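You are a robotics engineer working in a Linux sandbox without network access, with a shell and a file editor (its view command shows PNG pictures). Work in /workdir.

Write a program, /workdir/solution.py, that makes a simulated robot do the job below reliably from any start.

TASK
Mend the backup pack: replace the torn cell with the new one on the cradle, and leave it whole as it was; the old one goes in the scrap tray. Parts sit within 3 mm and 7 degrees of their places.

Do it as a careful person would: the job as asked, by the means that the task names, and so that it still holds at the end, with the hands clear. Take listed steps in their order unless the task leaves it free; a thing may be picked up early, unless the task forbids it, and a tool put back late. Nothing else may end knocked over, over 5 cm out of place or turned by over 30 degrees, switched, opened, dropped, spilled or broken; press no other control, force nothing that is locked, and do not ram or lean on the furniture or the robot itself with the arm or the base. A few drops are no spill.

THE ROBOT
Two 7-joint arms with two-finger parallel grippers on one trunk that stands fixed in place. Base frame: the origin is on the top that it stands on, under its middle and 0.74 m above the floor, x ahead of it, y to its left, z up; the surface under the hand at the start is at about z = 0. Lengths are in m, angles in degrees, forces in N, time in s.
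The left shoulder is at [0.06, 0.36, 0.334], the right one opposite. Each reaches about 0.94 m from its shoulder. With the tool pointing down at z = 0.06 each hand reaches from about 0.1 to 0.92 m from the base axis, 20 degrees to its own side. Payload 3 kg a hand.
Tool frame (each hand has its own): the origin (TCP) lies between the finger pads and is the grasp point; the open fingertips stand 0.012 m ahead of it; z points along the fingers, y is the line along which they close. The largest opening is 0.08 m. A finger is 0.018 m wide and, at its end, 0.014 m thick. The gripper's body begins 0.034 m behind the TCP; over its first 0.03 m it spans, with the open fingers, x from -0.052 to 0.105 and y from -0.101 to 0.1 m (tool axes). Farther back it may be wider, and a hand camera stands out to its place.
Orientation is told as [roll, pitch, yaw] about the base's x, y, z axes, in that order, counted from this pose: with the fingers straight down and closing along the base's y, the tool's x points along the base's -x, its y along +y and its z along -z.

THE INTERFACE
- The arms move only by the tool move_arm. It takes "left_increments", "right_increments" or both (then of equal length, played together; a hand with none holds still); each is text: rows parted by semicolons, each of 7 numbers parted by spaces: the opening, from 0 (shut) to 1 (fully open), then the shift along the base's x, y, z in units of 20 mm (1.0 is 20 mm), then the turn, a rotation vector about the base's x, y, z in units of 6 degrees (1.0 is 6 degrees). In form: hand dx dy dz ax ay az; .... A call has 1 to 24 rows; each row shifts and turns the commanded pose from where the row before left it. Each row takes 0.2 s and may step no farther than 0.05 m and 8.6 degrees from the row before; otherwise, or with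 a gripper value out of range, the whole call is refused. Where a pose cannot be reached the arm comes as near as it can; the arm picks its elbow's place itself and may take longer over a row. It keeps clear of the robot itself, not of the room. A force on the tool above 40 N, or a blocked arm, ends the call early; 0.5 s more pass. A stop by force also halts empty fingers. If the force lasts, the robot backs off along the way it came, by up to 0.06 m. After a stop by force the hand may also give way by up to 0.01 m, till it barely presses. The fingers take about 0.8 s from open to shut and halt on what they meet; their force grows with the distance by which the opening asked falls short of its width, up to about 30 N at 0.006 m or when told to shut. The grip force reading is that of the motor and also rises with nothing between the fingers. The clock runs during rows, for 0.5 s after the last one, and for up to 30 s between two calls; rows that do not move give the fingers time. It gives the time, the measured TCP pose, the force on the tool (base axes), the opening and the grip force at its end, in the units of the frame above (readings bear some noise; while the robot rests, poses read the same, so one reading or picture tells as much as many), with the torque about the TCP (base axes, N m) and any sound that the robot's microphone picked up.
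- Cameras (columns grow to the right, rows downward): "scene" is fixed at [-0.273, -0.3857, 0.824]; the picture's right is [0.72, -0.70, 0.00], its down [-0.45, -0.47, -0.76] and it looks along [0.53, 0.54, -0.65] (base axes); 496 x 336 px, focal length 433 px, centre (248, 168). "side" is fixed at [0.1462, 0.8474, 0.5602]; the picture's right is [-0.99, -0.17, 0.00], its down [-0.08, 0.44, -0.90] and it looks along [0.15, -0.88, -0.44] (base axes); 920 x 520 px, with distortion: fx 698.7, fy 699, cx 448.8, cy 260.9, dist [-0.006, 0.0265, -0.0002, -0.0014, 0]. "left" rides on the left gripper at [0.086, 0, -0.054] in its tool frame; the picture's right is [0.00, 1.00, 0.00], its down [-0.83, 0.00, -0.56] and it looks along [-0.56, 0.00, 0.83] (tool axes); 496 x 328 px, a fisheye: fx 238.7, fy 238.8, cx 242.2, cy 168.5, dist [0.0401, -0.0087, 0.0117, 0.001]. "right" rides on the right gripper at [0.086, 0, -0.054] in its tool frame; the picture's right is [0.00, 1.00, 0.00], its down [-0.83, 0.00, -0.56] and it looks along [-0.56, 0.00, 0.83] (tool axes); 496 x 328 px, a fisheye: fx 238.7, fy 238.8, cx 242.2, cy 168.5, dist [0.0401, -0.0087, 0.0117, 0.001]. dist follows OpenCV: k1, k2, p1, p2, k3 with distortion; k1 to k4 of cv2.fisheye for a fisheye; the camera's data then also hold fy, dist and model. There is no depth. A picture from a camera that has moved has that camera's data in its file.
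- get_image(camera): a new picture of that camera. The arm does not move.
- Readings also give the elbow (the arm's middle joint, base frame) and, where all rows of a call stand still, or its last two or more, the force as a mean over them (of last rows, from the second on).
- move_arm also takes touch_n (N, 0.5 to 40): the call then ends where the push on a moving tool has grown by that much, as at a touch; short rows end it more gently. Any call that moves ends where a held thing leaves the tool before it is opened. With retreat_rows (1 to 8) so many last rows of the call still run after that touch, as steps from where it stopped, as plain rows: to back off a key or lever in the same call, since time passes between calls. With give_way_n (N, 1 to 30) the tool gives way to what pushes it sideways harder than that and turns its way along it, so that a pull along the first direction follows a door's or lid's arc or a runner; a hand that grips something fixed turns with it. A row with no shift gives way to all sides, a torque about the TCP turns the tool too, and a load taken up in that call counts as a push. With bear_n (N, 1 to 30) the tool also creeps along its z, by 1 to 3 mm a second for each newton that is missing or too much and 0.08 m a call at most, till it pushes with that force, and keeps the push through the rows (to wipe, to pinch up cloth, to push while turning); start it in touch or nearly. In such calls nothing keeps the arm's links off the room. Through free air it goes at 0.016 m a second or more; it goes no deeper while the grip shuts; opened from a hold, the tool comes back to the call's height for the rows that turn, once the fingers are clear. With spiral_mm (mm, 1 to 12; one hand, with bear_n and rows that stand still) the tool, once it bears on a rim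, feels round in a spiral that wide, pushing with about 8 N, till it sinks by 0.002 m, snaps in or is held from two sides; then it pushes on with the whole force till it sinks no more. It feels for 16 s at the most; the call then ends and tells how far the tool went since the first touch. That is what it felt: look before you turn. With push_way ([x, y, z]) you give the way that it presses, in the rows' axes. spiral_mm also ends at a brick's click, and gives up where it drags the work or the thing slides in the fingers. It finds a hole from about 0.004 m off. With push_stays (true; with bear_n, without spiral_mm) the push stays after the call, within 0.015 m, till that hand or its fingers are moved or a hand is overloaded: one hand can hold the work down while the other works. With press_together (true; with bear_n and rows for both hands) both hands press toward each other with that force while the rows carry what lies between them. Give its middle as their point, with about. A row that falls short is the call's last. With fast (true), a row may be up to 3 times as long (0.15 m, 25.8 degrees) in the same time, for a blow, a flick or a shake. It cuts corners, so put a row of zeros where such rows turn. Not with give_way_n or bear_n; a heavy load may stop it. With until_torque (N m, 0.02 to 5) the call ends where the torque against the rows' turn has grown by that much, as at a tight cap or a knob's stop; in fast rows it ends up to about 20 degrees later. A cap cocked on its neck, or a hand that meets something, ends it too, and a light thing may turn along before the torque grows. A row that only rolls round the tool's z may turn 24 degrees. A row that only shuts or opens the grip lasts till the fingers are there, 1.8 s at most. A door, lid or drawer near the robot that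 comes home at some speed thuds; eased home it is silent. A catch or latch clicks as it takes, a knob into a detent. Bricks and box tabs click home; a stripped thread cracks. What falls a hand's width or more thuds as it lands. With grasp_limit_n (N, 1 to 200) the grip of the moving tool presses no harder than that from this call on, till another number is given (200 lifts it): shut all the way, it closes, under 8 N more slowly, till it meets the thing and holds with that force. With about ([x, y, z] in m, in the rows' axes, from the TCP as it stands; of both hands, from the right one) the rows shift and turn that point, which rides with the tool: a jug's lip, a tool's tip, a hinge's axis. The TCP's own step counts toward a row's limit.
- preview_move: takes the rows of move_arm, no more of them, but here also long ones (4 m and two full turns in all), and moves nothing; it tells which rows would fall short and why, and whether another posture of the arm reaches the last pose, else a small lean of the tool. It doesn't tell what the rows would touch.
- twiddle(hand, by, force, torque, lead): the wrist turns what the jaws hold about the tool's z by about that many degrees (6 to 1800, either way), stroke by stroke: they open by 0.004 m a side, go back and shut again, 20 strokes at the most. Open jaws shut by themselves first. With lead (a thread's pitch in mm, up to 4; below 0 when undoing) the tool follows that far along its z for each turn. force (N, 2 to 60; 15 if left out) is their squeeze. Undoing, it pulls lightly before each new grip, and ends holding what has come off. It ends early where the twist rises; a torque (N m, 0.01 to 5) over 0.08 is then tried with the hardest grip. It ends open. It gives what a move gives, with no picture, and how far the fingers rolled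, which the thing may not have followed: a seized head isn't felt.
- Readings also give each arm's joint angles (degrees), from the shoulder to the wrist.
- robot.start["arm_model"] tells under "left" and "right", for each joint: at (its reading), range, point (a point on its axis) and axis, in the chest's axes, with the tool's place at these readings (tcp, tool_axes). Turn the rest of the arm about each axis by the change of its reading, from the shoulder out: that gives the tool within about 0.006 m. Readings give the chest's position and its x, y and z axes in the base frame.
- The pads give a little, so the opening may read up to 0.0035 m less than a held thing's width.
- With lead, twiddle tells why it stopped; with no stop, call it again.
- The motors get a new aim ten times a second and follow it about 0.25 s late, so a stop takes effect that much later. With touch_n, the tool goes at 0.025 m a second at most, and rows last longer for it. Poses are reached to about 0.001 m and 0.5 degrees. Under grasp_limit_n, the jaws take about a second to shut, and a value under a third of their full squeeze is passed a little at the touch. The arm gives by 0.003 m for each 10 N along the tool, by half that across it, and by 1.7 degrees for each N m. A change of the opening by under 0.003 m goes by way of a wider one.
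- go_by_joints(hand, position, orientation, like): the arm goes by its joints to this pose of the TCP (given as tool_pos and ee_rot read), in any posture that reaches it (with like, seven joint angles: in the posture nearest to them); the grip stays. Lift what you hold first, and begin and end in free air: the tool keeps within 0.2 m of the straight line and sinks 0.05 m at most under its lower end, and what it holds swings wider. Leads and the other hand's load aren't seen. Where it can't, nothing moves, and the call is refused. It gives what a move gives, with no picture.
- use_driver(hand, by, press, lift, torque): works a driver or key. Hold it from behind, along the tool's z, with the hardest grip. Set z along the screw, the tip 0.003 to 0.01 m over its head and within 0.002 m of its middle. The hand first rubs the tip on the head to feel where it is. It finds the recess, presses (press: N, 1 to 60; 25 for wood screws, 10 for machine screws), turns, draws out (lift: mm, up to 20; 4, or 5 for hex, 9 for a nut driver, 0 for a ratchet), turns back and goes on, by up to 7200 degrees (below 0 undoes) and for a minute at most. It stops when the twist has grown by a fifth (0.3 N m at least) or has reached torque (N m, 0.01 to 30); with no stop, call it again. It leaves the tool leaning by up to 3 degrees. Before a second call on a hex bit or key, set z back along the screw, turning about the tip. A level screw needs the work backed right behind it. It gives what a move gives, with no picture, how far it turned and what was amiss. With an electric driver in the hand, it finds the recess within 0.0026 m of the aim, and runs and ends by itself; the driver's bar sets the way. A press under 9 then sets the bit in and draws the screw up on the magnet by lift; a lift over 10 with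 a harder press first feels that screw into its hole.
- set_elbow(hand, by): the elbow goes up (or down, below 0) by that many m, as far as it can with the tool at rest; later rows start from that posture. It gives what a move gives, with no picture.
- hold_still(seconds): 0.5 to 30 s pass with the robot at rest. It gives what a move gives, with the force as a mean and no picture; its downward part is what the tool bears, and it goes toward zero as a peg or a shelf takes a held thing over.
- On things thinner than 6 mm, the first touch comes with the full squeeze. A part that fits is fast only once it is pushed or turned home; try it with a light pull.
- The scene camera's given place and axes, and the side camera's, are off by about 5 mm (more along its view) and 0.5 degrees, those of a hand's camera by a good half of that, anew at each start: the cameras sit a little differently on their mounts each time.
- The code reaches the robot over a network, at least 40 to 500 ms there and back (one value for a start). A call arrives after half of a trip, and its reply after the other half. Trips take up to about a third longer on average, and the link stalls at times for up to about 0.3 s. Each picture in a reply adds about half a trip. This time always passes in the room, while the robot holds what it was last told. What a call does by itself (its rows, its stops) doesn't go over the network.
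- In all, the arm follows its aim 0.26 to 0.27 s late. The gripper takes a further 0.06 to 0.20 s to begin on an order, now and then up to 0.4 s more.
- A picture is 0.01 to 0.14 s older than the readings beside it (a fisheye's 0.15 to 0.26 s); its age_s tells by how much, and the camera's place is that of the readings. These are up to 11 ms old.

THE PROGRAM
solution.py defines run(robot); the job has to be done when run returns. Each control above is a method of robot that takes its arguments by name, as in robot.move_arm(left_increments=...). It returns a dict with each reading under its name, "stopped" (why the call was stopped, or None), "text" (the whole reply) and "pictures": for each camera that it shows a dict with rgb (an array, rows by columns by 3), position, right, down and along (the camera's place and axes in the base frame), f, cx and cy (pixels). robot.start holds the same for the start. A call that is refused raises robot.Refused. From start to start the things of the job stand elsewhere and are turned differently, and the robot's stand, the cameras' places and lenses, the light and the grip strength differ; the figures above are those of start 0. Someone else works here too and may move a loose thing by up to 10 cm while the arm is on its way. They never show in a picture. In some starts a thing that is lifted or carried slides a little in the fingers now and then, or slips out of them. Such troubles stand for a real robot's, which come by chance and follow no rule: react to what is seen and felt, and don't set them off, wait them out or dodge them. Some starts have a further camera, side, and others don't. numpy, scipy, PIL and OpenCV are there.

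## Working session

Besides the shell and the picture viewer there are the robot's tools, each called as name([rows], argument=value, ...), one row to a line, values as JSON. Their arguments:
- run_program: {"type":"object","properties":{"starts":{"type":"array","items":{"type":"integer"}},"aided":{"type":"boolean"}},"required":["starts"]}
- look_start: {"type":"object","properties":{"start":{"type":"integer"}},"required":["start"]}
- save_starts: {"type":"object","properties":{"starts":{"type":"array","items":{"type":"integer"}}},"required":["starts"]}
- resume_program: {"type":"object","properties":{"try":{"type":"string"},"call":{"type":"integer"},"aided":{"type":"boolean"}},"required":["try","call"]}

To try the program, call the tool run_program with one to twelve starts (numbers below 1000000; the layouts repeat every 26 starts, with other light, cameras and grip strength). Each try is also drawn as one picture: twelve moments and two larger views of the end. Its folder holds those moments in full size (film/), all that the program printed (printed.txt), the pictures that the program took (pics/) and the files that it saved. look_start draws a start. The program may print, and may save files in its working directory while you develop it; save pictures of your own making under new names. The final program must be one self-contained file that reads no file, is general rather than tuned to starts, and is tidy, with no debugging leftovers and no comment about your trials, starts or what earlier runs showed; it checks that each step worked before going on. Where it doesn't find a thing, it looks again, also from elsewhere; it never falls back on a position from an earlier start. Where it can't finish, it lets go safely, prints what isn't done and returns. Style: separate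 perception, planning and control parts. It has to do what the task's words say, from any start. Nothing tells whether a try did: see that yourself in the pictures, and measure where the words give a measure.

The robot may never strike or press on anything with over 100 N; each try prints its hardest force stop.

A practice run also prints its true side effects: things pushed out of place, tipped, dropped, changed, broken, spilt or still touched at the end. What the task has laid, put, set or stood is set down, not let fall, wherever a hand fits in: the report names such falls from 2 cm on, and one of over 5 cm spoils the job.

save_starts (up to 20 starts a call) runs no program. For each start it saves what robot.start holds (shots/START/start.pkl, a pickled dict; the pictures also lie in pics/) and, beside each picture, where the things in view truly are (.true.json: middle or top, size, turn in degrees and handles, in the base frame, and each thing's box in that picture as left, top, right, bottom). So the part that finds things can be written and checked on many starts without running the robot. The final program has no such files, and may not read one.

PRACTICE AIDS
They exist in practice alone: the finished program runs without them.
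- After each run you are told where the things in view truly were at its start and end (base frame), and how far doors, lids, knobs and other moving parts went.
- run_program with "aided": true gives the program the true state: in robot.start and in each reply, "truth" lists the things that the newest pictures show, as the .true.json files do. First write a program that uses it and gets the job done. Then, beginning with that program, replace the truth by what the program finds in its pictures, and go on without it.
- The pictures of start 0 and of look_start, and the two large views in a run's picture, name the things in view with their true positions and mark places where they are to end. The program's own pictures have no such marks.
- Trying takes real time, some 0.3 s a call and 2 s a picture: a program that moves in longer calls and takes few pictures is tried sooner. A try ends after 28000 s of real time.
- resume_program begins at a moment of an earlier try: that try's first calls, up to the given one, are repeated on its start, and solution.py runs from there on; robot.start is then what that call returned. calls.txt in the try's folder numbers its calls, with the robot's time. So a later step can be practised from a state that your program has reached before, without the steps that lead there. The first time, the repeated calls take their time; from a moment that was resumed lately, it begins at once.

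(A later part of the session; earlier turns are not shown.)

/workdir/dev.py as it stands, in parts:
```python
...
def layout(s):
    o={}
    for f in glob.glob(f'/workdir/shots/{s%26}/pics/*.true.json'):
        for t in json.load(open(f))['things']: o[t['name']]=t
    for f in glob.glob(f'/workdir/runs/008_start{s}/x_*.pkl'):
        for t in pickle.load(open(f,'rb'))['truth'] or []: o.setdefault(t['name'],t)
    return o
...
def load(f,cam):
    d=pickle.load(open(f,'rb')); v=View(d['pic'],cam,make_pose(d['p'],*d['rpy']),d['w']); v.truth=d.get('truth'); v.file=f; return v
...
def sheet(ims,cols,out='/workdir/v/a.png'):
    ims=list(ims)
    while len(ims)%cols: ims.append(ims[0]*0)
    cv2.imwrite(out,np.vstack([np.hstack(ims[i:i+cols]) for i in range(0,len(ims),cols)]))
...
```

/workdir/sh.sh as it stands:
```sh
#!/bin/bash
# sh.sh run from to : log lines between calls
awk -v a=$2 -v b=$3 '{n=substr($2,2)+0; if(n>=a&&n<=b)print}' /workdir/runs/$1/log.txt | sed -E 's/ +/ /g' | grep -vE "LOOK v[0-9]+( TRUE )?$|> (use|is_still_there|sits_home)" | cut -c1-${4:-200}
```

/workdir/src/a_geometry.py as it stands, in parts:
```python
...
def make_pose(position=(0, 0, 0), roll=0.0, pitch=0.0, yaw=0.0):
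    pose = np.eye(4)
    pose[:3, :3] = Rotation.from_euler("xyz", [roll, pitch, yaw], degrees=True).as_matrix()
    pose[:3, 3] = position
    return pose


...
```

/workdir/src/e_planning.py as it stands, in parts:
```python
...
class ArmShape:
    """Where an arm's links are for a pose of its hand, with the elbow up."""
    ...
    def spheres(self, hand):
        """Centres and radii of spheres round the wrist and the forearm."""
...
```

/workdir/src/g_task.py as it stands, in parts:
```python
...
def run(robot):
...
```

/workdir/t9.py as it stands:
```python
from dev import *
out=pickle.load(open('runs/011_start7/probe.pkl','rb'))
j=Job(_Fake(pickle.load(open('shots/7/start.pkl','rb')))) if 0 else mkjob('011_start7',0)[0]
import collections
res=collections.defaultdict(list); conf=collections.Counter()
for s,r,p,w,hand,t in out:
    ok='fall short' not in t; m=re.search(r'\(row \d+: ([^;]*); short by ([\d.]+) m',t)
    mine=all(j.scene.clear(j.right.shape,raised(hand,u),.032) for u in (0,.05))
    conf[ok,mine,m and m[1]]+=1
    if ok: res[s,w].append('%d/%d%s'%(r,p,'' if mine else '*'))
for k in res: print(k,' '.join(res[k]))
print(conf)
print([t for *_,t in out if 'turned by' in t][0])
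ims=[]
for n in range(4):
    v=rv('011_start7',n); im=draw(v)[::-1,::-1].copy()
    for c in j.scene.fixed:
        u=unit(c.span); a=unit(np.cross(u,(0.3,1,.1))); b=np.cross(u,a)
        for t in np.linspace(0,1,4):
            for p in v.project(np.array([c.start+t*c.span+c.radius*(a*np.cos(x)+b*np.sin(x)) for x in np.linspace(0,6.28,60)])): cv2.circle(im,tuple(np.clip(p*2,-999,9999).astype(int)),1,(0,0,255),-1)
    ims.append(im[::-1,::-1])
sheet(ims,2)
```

View /workdir/start0/pics/000_side.png

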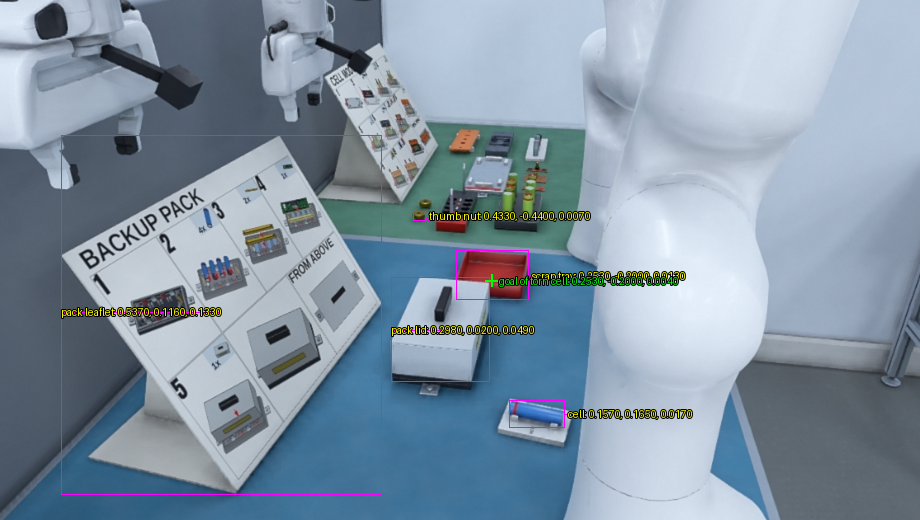

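View /workdir/runs/012_start17/film.png

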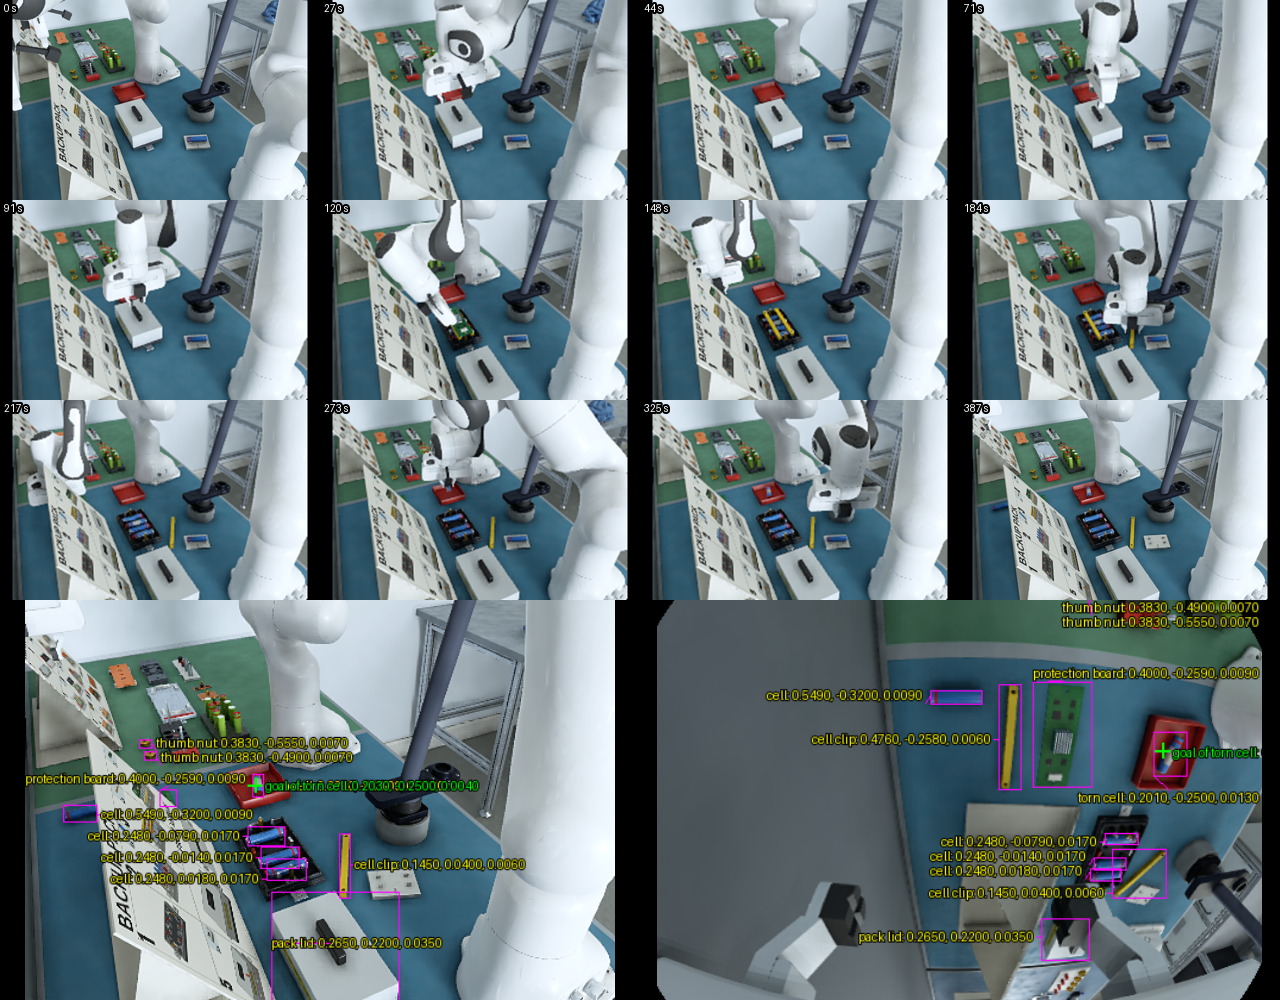

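```bash
cd /workdir && python - <<'E'
from dev import *
for s in range(26):
    L=layout(s); c=np.array(L['pack lid']['centre'])
    def f(n):
        t=L.get(n)
        return '%s(%4.0f %4.0f y%4.0f)'%(n[-4:],t['centre'][0]*1000,t['centre'][1]*1000,t['yaw']) if t else n+' -'
    print(s,f('pack lid'),f('scrap tray'),f('cell'),f('pack leaflet'))
st=pickle.load(open('shots/0/start.pkl','rb'))
print(st['arm_model']['left']); print(st['arm_model']['right']['point'])
E
```

```text
0  lid( 298   20 y -90) tray( 253 -200 y -90) cell( 157  165 y -99) flet( 537  116 y -97)
1  lid( 348  -30 y -90) tray( 303 -250 y -90) cell( 287  207 y-106) flet( 540  -53 y -90)
2  lid( 298   20 y -90) tray( 253 -200 y -90) cell( 113  163 y-117) flet( 513  119 y -98)
3  lid( 298  -30 y -90) scrap tray - cell( 334  197 y -71) flet( 490 -120 y -90)
4  lid( 298  -30 y -90) scrap tray - cell( 166  173 y -87) flet( 542  -21 y -90)
5  lid( 298   20 y -90) tray( 253 -200 y -90) cell( 138  226 y -58) flet( 523  -44 y-106)
6  lid( 298   20 y -90) scrap tray - cell( 105  186 y -69) flet( 509  -33 y -89)
7  lid( 348   70 y -90) scrap tray - cell( 170  187 y -67) flet( 568  107 y -99)
8  lid( 348   20 y -90) tray( 303 -200 y -90) cell( 197  249 y-106) flet( 521   -7 y -89)
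9  lid( 298   70 y -90) tray( 253 -150 y -90) cell( 164  233 y -67) flet( 538  -51 y-102)
10  lid( 348  -30 y -90) scrap tray - cell( 311  220 y-110) flet( 547  -40 y -92)
11  lid( 248   20 y -90) tray( 203 -200 y -90) cell( 135  129 y -88) flet( 468  106 y -99)
12  lid( 348  -30 y -90) scrap tray - cell( 320  207 y -80) flet( 623  -92 y -92)
13  lid( 348  -30 y -90) tray( 303 -250 y -90) cell( 216  172 y -82) flet( 615   73 y -91)
14  lid( 298   20 y -90) scrap tray - cell( 279  281 y-106) flet( 512  -47 y -77)
15  lid( 348  -30 y -90) tray( 303 -250 y -90) cell( 376  222 y -63) flet( 536 -141 y -89)
16  lid( 348   20 y -90) tray( 303 -200 y -90) cell( 173  210 y -78) flet( 536  -56 y -90)
17  lid( 248  -30 y -90) tray( 203 -250 y -90) cell(  95  120 y-112) flet( 438   58 y -94)
18  lid( 298   20 y -90) scrap tray - cell( 105  126 y-115) flet( 531  134 y-102)
19  lid( 248  -30 y -90) tray( 203 -250 y -90) cell( 108  146 y -54) flet( 446 -157 y -94)
20  lid( 298   70 y -90) tray( 253 -150 y -90) cell( 223  236 y -88) flet( 504  166 y -84)
21  lid( 348  -30 y -90) tray( 303 -250 y -90) cell( 149   69 y -62) flet( 554 -128 y -91)
22  lid( 348   70 y -90) scrap tray - cell( 207  262 y -54) flet( 567  156 y -96)
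23  lid( 348  -30 y -90) tray( 303 -250 y -90) cell( 211   77 y-104) flet( 552 -127 y -89)
24  lid( 348   70 y -90) tray( 303 -150 y -90) cell( 207  173 y -96) flet( 576   49 y-106)
25  lid( 298  120 y -90) tray( 253 -100 y -90) cell( 266  364 y -59) flet( 510  245 y -86)
{'at': [4.75, -7.42, 1.99, 122.85, 0.28, 64.56, 6.62], 'range': [[-164.0, 164.0], [-99.0, 99.0], [-164.0, 164.0], [6.0, 174.0], [-164.0, 164.0], [-33.0, 179.0], [-209.0, 119.0]], 'point': [[0.06, 0.36, 0.0], [0.06, 0.36, 0.0], [0.0193, 0.3634, 0.3134], [0.1006, 0.3538, 0.324], [0.4802, 0.3094, 0.2336], [0.4802, 0.3094, 0.2336], [0.5676, 0.2993, 0.1266]], 'axis': [[0.0, 0.0, -1.0], [0.0828, 0.9966, 0.0], [0.1287, -0.0107, -0.9916], [0.1171, 0.9931, 0.0045], [-0.8971, 0.1038, 0.4295], [0.115, 0.9934, 0.0001], [-0.0001, -0.0001, 1.0]], 'slides': [False, False, False, False, False, False, False], 'tcp': [0.5676, 0.2993, 0.0266], 'tool_axes': [[-1.0, -0.0003, -0.0001], [-0.0003, 1.0, 0.0001], [0.0001, 0.0001, -1.0]]}
[[0.06, -0.36, 0.0], [0.06, -0.36, 0.0], [0.0522, -0.3625, 0.3159], [0.128, -0.33, 0.3181], [0.4638, -0.1865, 0.1734], [0.4638, -0.1865, 0.1734], [0.5447, -0.1519, 0.0664]]
```

```bash
cd /workdir && head -12 runs/012_start17/calls.txt | cut -c1-150; grep -nE "^ *(2[5-9]|9[0-2]|14[6-9])\.[0-9] " runs/012_start17/log.txt | cut -c1-170; python - <<'E'
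import pickle,cv2
st=pickle.load(open('shots/17/start.pkl','rb'))
for k,p in st['pictures'].items(): print(k,{a:b for a,b in p.items() if a!='rgb'},p['rgb'].shape)
print(cv2.imread('runs/012_start17/film/01_27s.png').shape)
print(st['arm_model']['right']['axis'])
E
```

```text
1 1.4 s move_arm
2 3.0 s move_arm
3 3.9 s move_arm
4 6.0 s go_by_joints
5 8.1 s go_by_joints
6 10.0 s go_by_joints
7 10.8 s move_arm
8 12.3 s go_by_joints
9 12.4 s preview_move
10 15.4 s move_arm
11 15.5 s get_image
12 15.7 s preview_move
25:  26.5 #19  . l n15  p[244.9, -29.6, 148.7] r[0.2, -0.2, -90.1] F[0.2, 0.1, -0.1] w80.0 
26:  26.5 #20  LOOK v3 TRUE pack lid [0.248, -0.03, 0.049] y-90.0 t0
83:  90.5 #59   . r n3  p[246.9, -29.6, 129.1] r[0.0, -0.3, 89.7] F[0.8, -0.4, 1.3] w27.9 
84:  91.8 #60   . r n3  p[246.7, -30.4, 100.7] r[0.1, -0.2, 89.2] F[-0.3, 0.8, -0.3] w27.9 
85:  92.7 #61   . r n1  p[248.0, -30.1, 100.5] r[0.0, 0.3, 89.5] F[0.4, 0.3, -0.3] w27.9 
134: 148.3 #97   . r n23  p[399.1, -260.0, 68.8] r[0.3, 0.1, 89.4] F[-0.7, 0.1, -0.9] w23.0 
135: 148.3 #97   > set_down([400.0 -260.0 15.0|0.0 0.0 89.4])
136: 148.3 #98    LOOK v19 TRUE protection board [0.399, -0.261, 0.052] y-91.0 t1
137: 148.3 #98     fit (v19) board n=50 [398.9 -260.2 58.2|0.3 1.1 88.9] share 0.92 like 1.00
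138: 148.3 #98    = measure_hold(v19, board, [-0.6 0.0 -3.4|-0.1 -0.4 0.1]) -> [-0.2 0.1 -10.6|-0.0 1.0 -0.5] cpu 1.7
scene {'position': array([0.4771, 0.6283, 0.6271]), 'right': array([-0.8986,  0.4389,  0.    ]), 'down': array([ 0.2591,  0.5304, -0.8072]), 'along': array([-0.3542, -0.7253, -0.5903]), 'f': 427.0, 'cx': 248.0, 'cy': 168.0, 'age_s': 0.016} (336, 496, 3)
right {'position': array([ 0.3834, -0.3041,  0.3413]), 'right': array([-1.9e-03,  1.0e+00, -9.0e-04]), 'down': array([0.827 , 0.002 , 0.5622]), 'along': array([ 5.622e-01,  3.000e-04, -8.270e-01]), 'f': 238.7, 'cx': 242.2, 'cy': 168.5, 'fy': 238.8, 'dist': array([ 0.0401, -0.0087,  0.0117,  0.001 ]), 'model': 'fisheye', 'age_s': 0.247} (328, 496, 3)
left {'position': array([0.4682, 0.0825, 0.3788]), 'right': array([-1.9e-03,  1.0e+00, -8.0e-04]), 'down': array([0.8268, 0.0021, 0.5624]), 'along': array([ 5.624e-01,  3.000e-04, -8.268e-01]), 'f': 238.7, 'cx': 242.2, 'cy': 168.5, 'fy': 238.8, 'dist': array([ 0.0401, -0.0087,  0.0117,  0.001 ]), 'model': 'fisheye', 'age_s': 0.205} (328, 496, 3)
side {'position': array([-0.1217, -0.1133,  0.9764]), 'right': array([ 0.1088, -0.9941,  0.    ]), 'down': array([-0.8947, -0.0979, -0.4357]), 'along': array([ 0.4331,  0.0474, -0.9001]), 'f': 528.3, 'cx': 448.8, 'cy': 260.9, 'fy': 528.6, 'dist': array([-0.006 ,  0.0265, -0.0002, -0.0014,  0.    ]), 'model': 'radial', 'age_s': 0.027} (520, 920, 3)
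(400, 640, 3)
[[0.0, 0.0, 1.0], [-0.0746, 0.9972, 0.0], [-0.3432, -0.0257, 0.9389], [-0.1286, 0.9915, -0.0199], [0.7931, 0.0908, -0.6023], [-0.1138, 0.9935, -0.0001], [-0.0001, -0.0001, -1.0]]
```

```bash
cd /workdir && cat > t12.py <<'E'
from dev import *
def over(run,frame,side,hand,sc=2):
    s=int(run.split('start')[1])
    st=pickle.load(open(f'shots/{s}/start.pkl','rb')); p=st['pictures']['scene']
    im=cv2.imread(glob.glob(f'runs/{run}/film/{frame}_*.png')[0]); im=cv2.resize(im,None,fx=sc,fy=sc,interpolation=cv2.INTER_CUBIC)
    f=p['f']*400/336*sc
    sh=ArmShape((0.06,0.36*side,0.334)); c,r=sh.spheres(hand)
    for q,rr in zip(c,r):
        d=q-p['position']; z=d@p['along']
        cv2.circle(im,(int(320*sc+f*(d@p['right'])/z),int(200*sc+f*(d@p['down'])/z)),int(f*rr/z),(0,0,255),1)
    return im
if __name__=='__main__':
    sheet([over('012_start17','01',1,make_pose((.2449,-.0296,.1487),yaw=-90))[:560,200:1100],over('012_start17','04',-1,make_pose((.2469,-.0296,.129),yaw=90))[:560,200:1100]],2)
E
python t12.py
```

```text
(no output)
```

View /workdir/v/a.png

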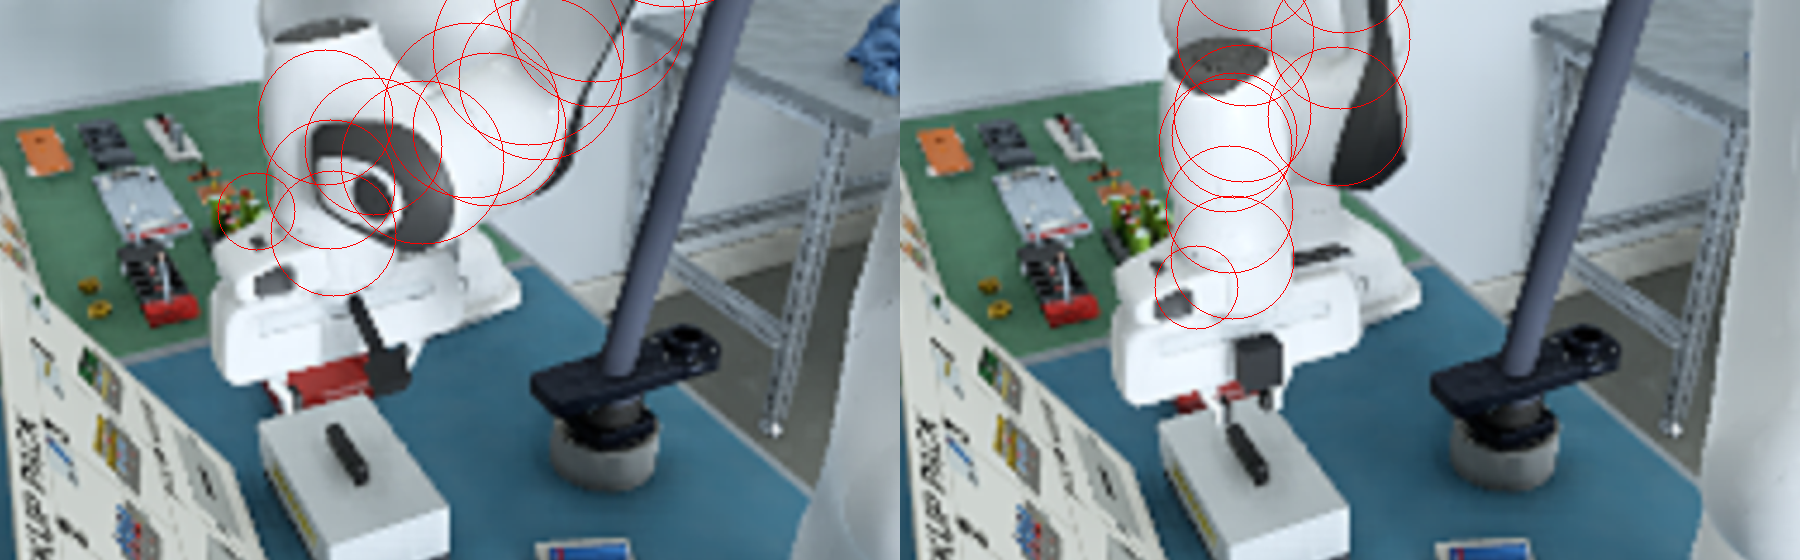

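```bash
cd /workdir && grep -n "set_aside" runs/012_start17/log.txt | head -3; awk '/set_aside/{f=1} f' runs/012_start17/log.txt | sed -E 's/ +/ /g' | cut -c1-210 | head -40; grep -n "def arm_joints\|def fk\|arm_model" t9.py t10.py | head
```

```text
322: 346.6 #228  > set_aside(new cell, ([247.6 -45.6 17.0|0.0 0.0 -0.6]))
328: 359.3 #233  > set_aside(new cell, ([247.6 -45.6 17.0|0.0 0.0 -0.6]))
333: 362.1 #237  > set_aside(new cell, ([247.6 -45.6 17.0|0.0 0.0 -0.6]))
 346.6 #228 > set_aside(new cell, ([247.6 -45.6 17.0|0.0 0.0 -0.6]))
 346.6 #229 > park([550.0 -320.0 9.1|0.0 0.0 -0.6])
 355.3 #231 . r n24 p[374.8, -148.6, 271.6] r[0.9, 4.8, 81.0] F[0.1, 0.8, -1.6] w64.6 
 358.3 #232 . r n20 p[549.3, -318.4, 261.2] r[0.5, 0.1, 88.9] F[-1.6, 0.8, -1.2] w64.6 ** stopped in row 12 (right hand): the force on the tool passed its limit at 40 N (the readings are from after the stop); t
 358.3 #232 !! Mishap in park: the hand fell short of where it was sent
 359.3 #233 . r n2 p[549.3, -318.4, 271.8] r[0.4, 0.1, 88.9] F[0.8, 0.2, -0.5] w64.6 
 359.3 #233 > set_aside(new cell, ([247.6 -45.6 17.0|0.0 0.0 -0.6]))
 359.3 #234 > park([550.0 -320.0 9.1|0.0 0.0 -0.6])
 361.1 #236 . r n12 p[549.6, -318.5, 265.7] r[0.0, 0.0, 89.0] F[-2.5, 0.2, -1.4] w64.6 ** stopped in row 4 (right hand): the force on the tool passed its limit at 40 N (the readings are from after the stop); th
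 361.1 #236 !! Mishap in park: the hand fell short of where it was sent
 362.1 #237 . r n2 p[549.8, -318.7, 276.3] r[-0.1, 0.0, 88.9] F[-0.3, -1.1, -1.0] w64.6 
 362.1 #237 > set_aside(new cell, ([247.6 -45.6 17.0|0.0 0.0 -0.6]))
 362.1 #238 > park([550.0 -320.0 9.1|0.0 0.0 -0.6])
 363.8 #240 . r n12 p[549.5, -318.2, 267.6] r[0.0, 0.0, 88.9] F[0.9, -0.2, -0.1] w64.6 ** stopped in row 4 (right hand): the force on the tool passed its limit at 40 N (the readings are from after the stop); th
 363.8 #240 !! Mishap in park: the hand fell short of where it was sent
 364.8 #241 . r n2 p[549.2, -318.5, 278.6] r[-0.1, 0.0, 88.9] F[-0.7, 0.3, -0.2] w64.6 
 364.8 #241 > set_aside(new cell, ([247.6 -45.6 17.0|0.0 0.0 -0.6]))
 364.8 #242 > park([550.0 -320.0 9.1|0.0 0.0 -0.6])
 367.1 #244 . r n12 p[549.3, -320.5, 210.3] r[0.0, 0.0, 88.9] F[0.5, 0.4, -1.0] w64.6 ** stopped in row 7 (right hand): the force on the tool passed its limit at 40 N (the readings are from after the stop); the
 367.1 #244 !! Mishap in park: the hand fell short of where it was sent
 368.1 #245 . r n2 p[549.1, -320.5, 221.0] r[0.0, 0.0, 88.9] F[0.6, -0.3, -0.6] w64.6 
 368.1 #245 > set_aside(new cell, ([247.6 -45.6 17.0|0.0 0.0 -0.6]))
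 368.1 #246 > park([550.0 -320.0 9.1|0.0 0.0 -0.6])
 370.2 #248 . r n10 p[549.4, -318.9, 181.2] r[0.4, 0.1, 88.9] F[-0.5, 0.8, -0.5] w64.6 ** stopped in row 6 (right hand): the force on the tool passed its limit at 40 N (the readings are from after the stop); th
 370.2 #248 !! Mishap in park: the hand fell short of where it was sent
 371.4 #249 . r n2 p[549.1, -319.0, 191.4] r[0.4, 0.1, 89.0] F[0.2, 0.0, -0.4] w64.6 
 371.4 #249 > set_aside(new cell, ([247.6 -45.6 17.0|0.0 0.0 -0.6]))
 371.4 #250 > park([550.0 -320.0 9.1|0.0 0.0 -0.6])
 373.3 #252 . r n8 p[549.5, -318.2, 153.3] r[0.0, 0.3, 89.0] F[-1.5, 0.8, -0.6] w64.6 ** stopped in row 5 (right hand): the force on the tool passed its limit at 40 N (the readings are from after the stop); the
 373.3 #252 !! Mishap in park: the hand fell short of where it was sent
 374.4 #253 . r n2 p[549.6, -318.2, 164.7] r[-0.1, 0.3, 89.0] F[-0.1, 0.3, -0.3] w64.6 
 374.4 #253 > set_aside(new cell, ([247.6 -45.6 17.0|0.0 0.0 -0.6]))
 374.4 #254 > park([550.0 -320.0 9.1|0.0 0.0 -0.6])
 376.0 #256 . r n7 p[549.8, -319.1, 163.6] r[-0.4, 0.3, 89.0] F[-0.2, -0.8, -1.1] w64.6 ** stopped in row 4 (right hand): the force on the tool passed its limit at 40 N (the readings are from after the stop); t
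 376.0 #256 !! Mishap in park: the hand fell short of where it was sent
 377.1 #257 . r n2 p[550.0, -319.0, 173.6] r[-0.4, 0.3, 89.0] F[-0.3, 0.1, -0.3] w64.6 
 377.1 #257 !! GiveUp in move: the hand fell short of where it was sent
 377.1 #257 > stand_clear()
 377.1 #258 > park([550.0 -320.0 9.1|0.0 0.0 -0.7])
 378.8 #260 . r n8 p[549.7, -319.0, 165.1] r[0.0, 0.1, 89.0] F[-0.5, 0.6, -0.5] w64.6 ** stopped in row 4 (right hand): the force on the tool passed its limit at 40 N (the readings are from after the stop); the
```

```bash
cd /workdir && ./sh.sh 012_start17 134 146 170; python - <<'E'
from t12 import *
sheet([over('012_start17','08',-1,make_pose((.476,-.258,.06),yaw=90))[:560,:700]],1)
E
```

```text
 198.0 #134 . r n5 p[270.2, -29.2, 56.2] r[0.1, -0.1, 89.6] F[0.7, 0.1, -0.9] w11.2 ** heard: pop
 199.2 #135 . r n3 p[269.5, -29.1, 86.4] r[0.1, -0.1, 89.6] F[0.1, 0.0, -0.1] w11.2 
 199.2 #136 LOOK v24 TRUE cell clip [0.27, -0.029, 0.078] y-90.0 t0
 199.2 #136 fit (v24) far clip n=50 [269.4 -29.1 86.6|0.1 1.5 89.4] share 0.83 like 1.00
 199.2 #136 = measure_hold(v24, far clip, [-0.1 0.0 -0.4|0.0 0.1 0.0]) -> [-0.0 0.1 0.2|0.0 1.6 -0.2]
 199.2 #137 > park([475.0 -260.0 13.3|0.0 0.0 89.4])
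 206.4 #139 . r n24 p[474.3, -261.2, 213.2] r[0.0, -1.7, 90.0] F[0.6, 0.2, 0.5] w11.2 
 208.5 #140 . r n7 p[474.5, -261.7, 63.2] r[0.0, -1.7, 90.0] F[0.0, -0.3, -1.0] w11.2 
 208.5 #140 > set_down([475.0 -260.0 13.3|0.0 0.0 89.4])
 208.5 #141 LOOK v25 TRUE cell clip [0.474, -0.262, 0.055] y-90.0 t2
 208.5 #141 fit (v25) far clip n=50 [474.3 -262.2 64.0|0.0 -0.9 89.6] share 0.87 like 1.00
 208.5 #141 = measure_hold(v25, far clip, [-0.0 0.1 0.2|0.0 1.6 -0.2]) -> [-0.5 0.2 0.8|0.0 0.8 -0.4]
 210.6 #142 . r n3 p[474.6, -259.6, 47.0] r[-0.2, -1.0, 89.5] F[0.0, 0.8, -0.1] w11.2 
 212.8 #143 . r n8 T p[475.7, -259.0, 20.5] r[-0.2, -1.0, 89.5] F[-0.2, 0.7, 0.3] w11.2 ** the right forearm leant on something, up to 5 N
 214.1 #144 . r n6 T p[475.5, -258.3, 14.4] r[-0.2, -1.0, 89.5] F[-0.1, -1.2, -0.6] w11.2 ** the right forearm leant on something, up to 6 N | stopped in row 4 (right han
 215.7 #145 . r n3 p[475.6, -258.4, 14.5] r[-0.2, -1.0, 89.5] F[0.0, 0.1, 1.2] w25.0 
 217.4 #146 . r n5 p[475.2, -258.8, 30.1] r[-0.2, -1.0, 89.5] F[0.1, 0.3, 0.0] w25.0 
```

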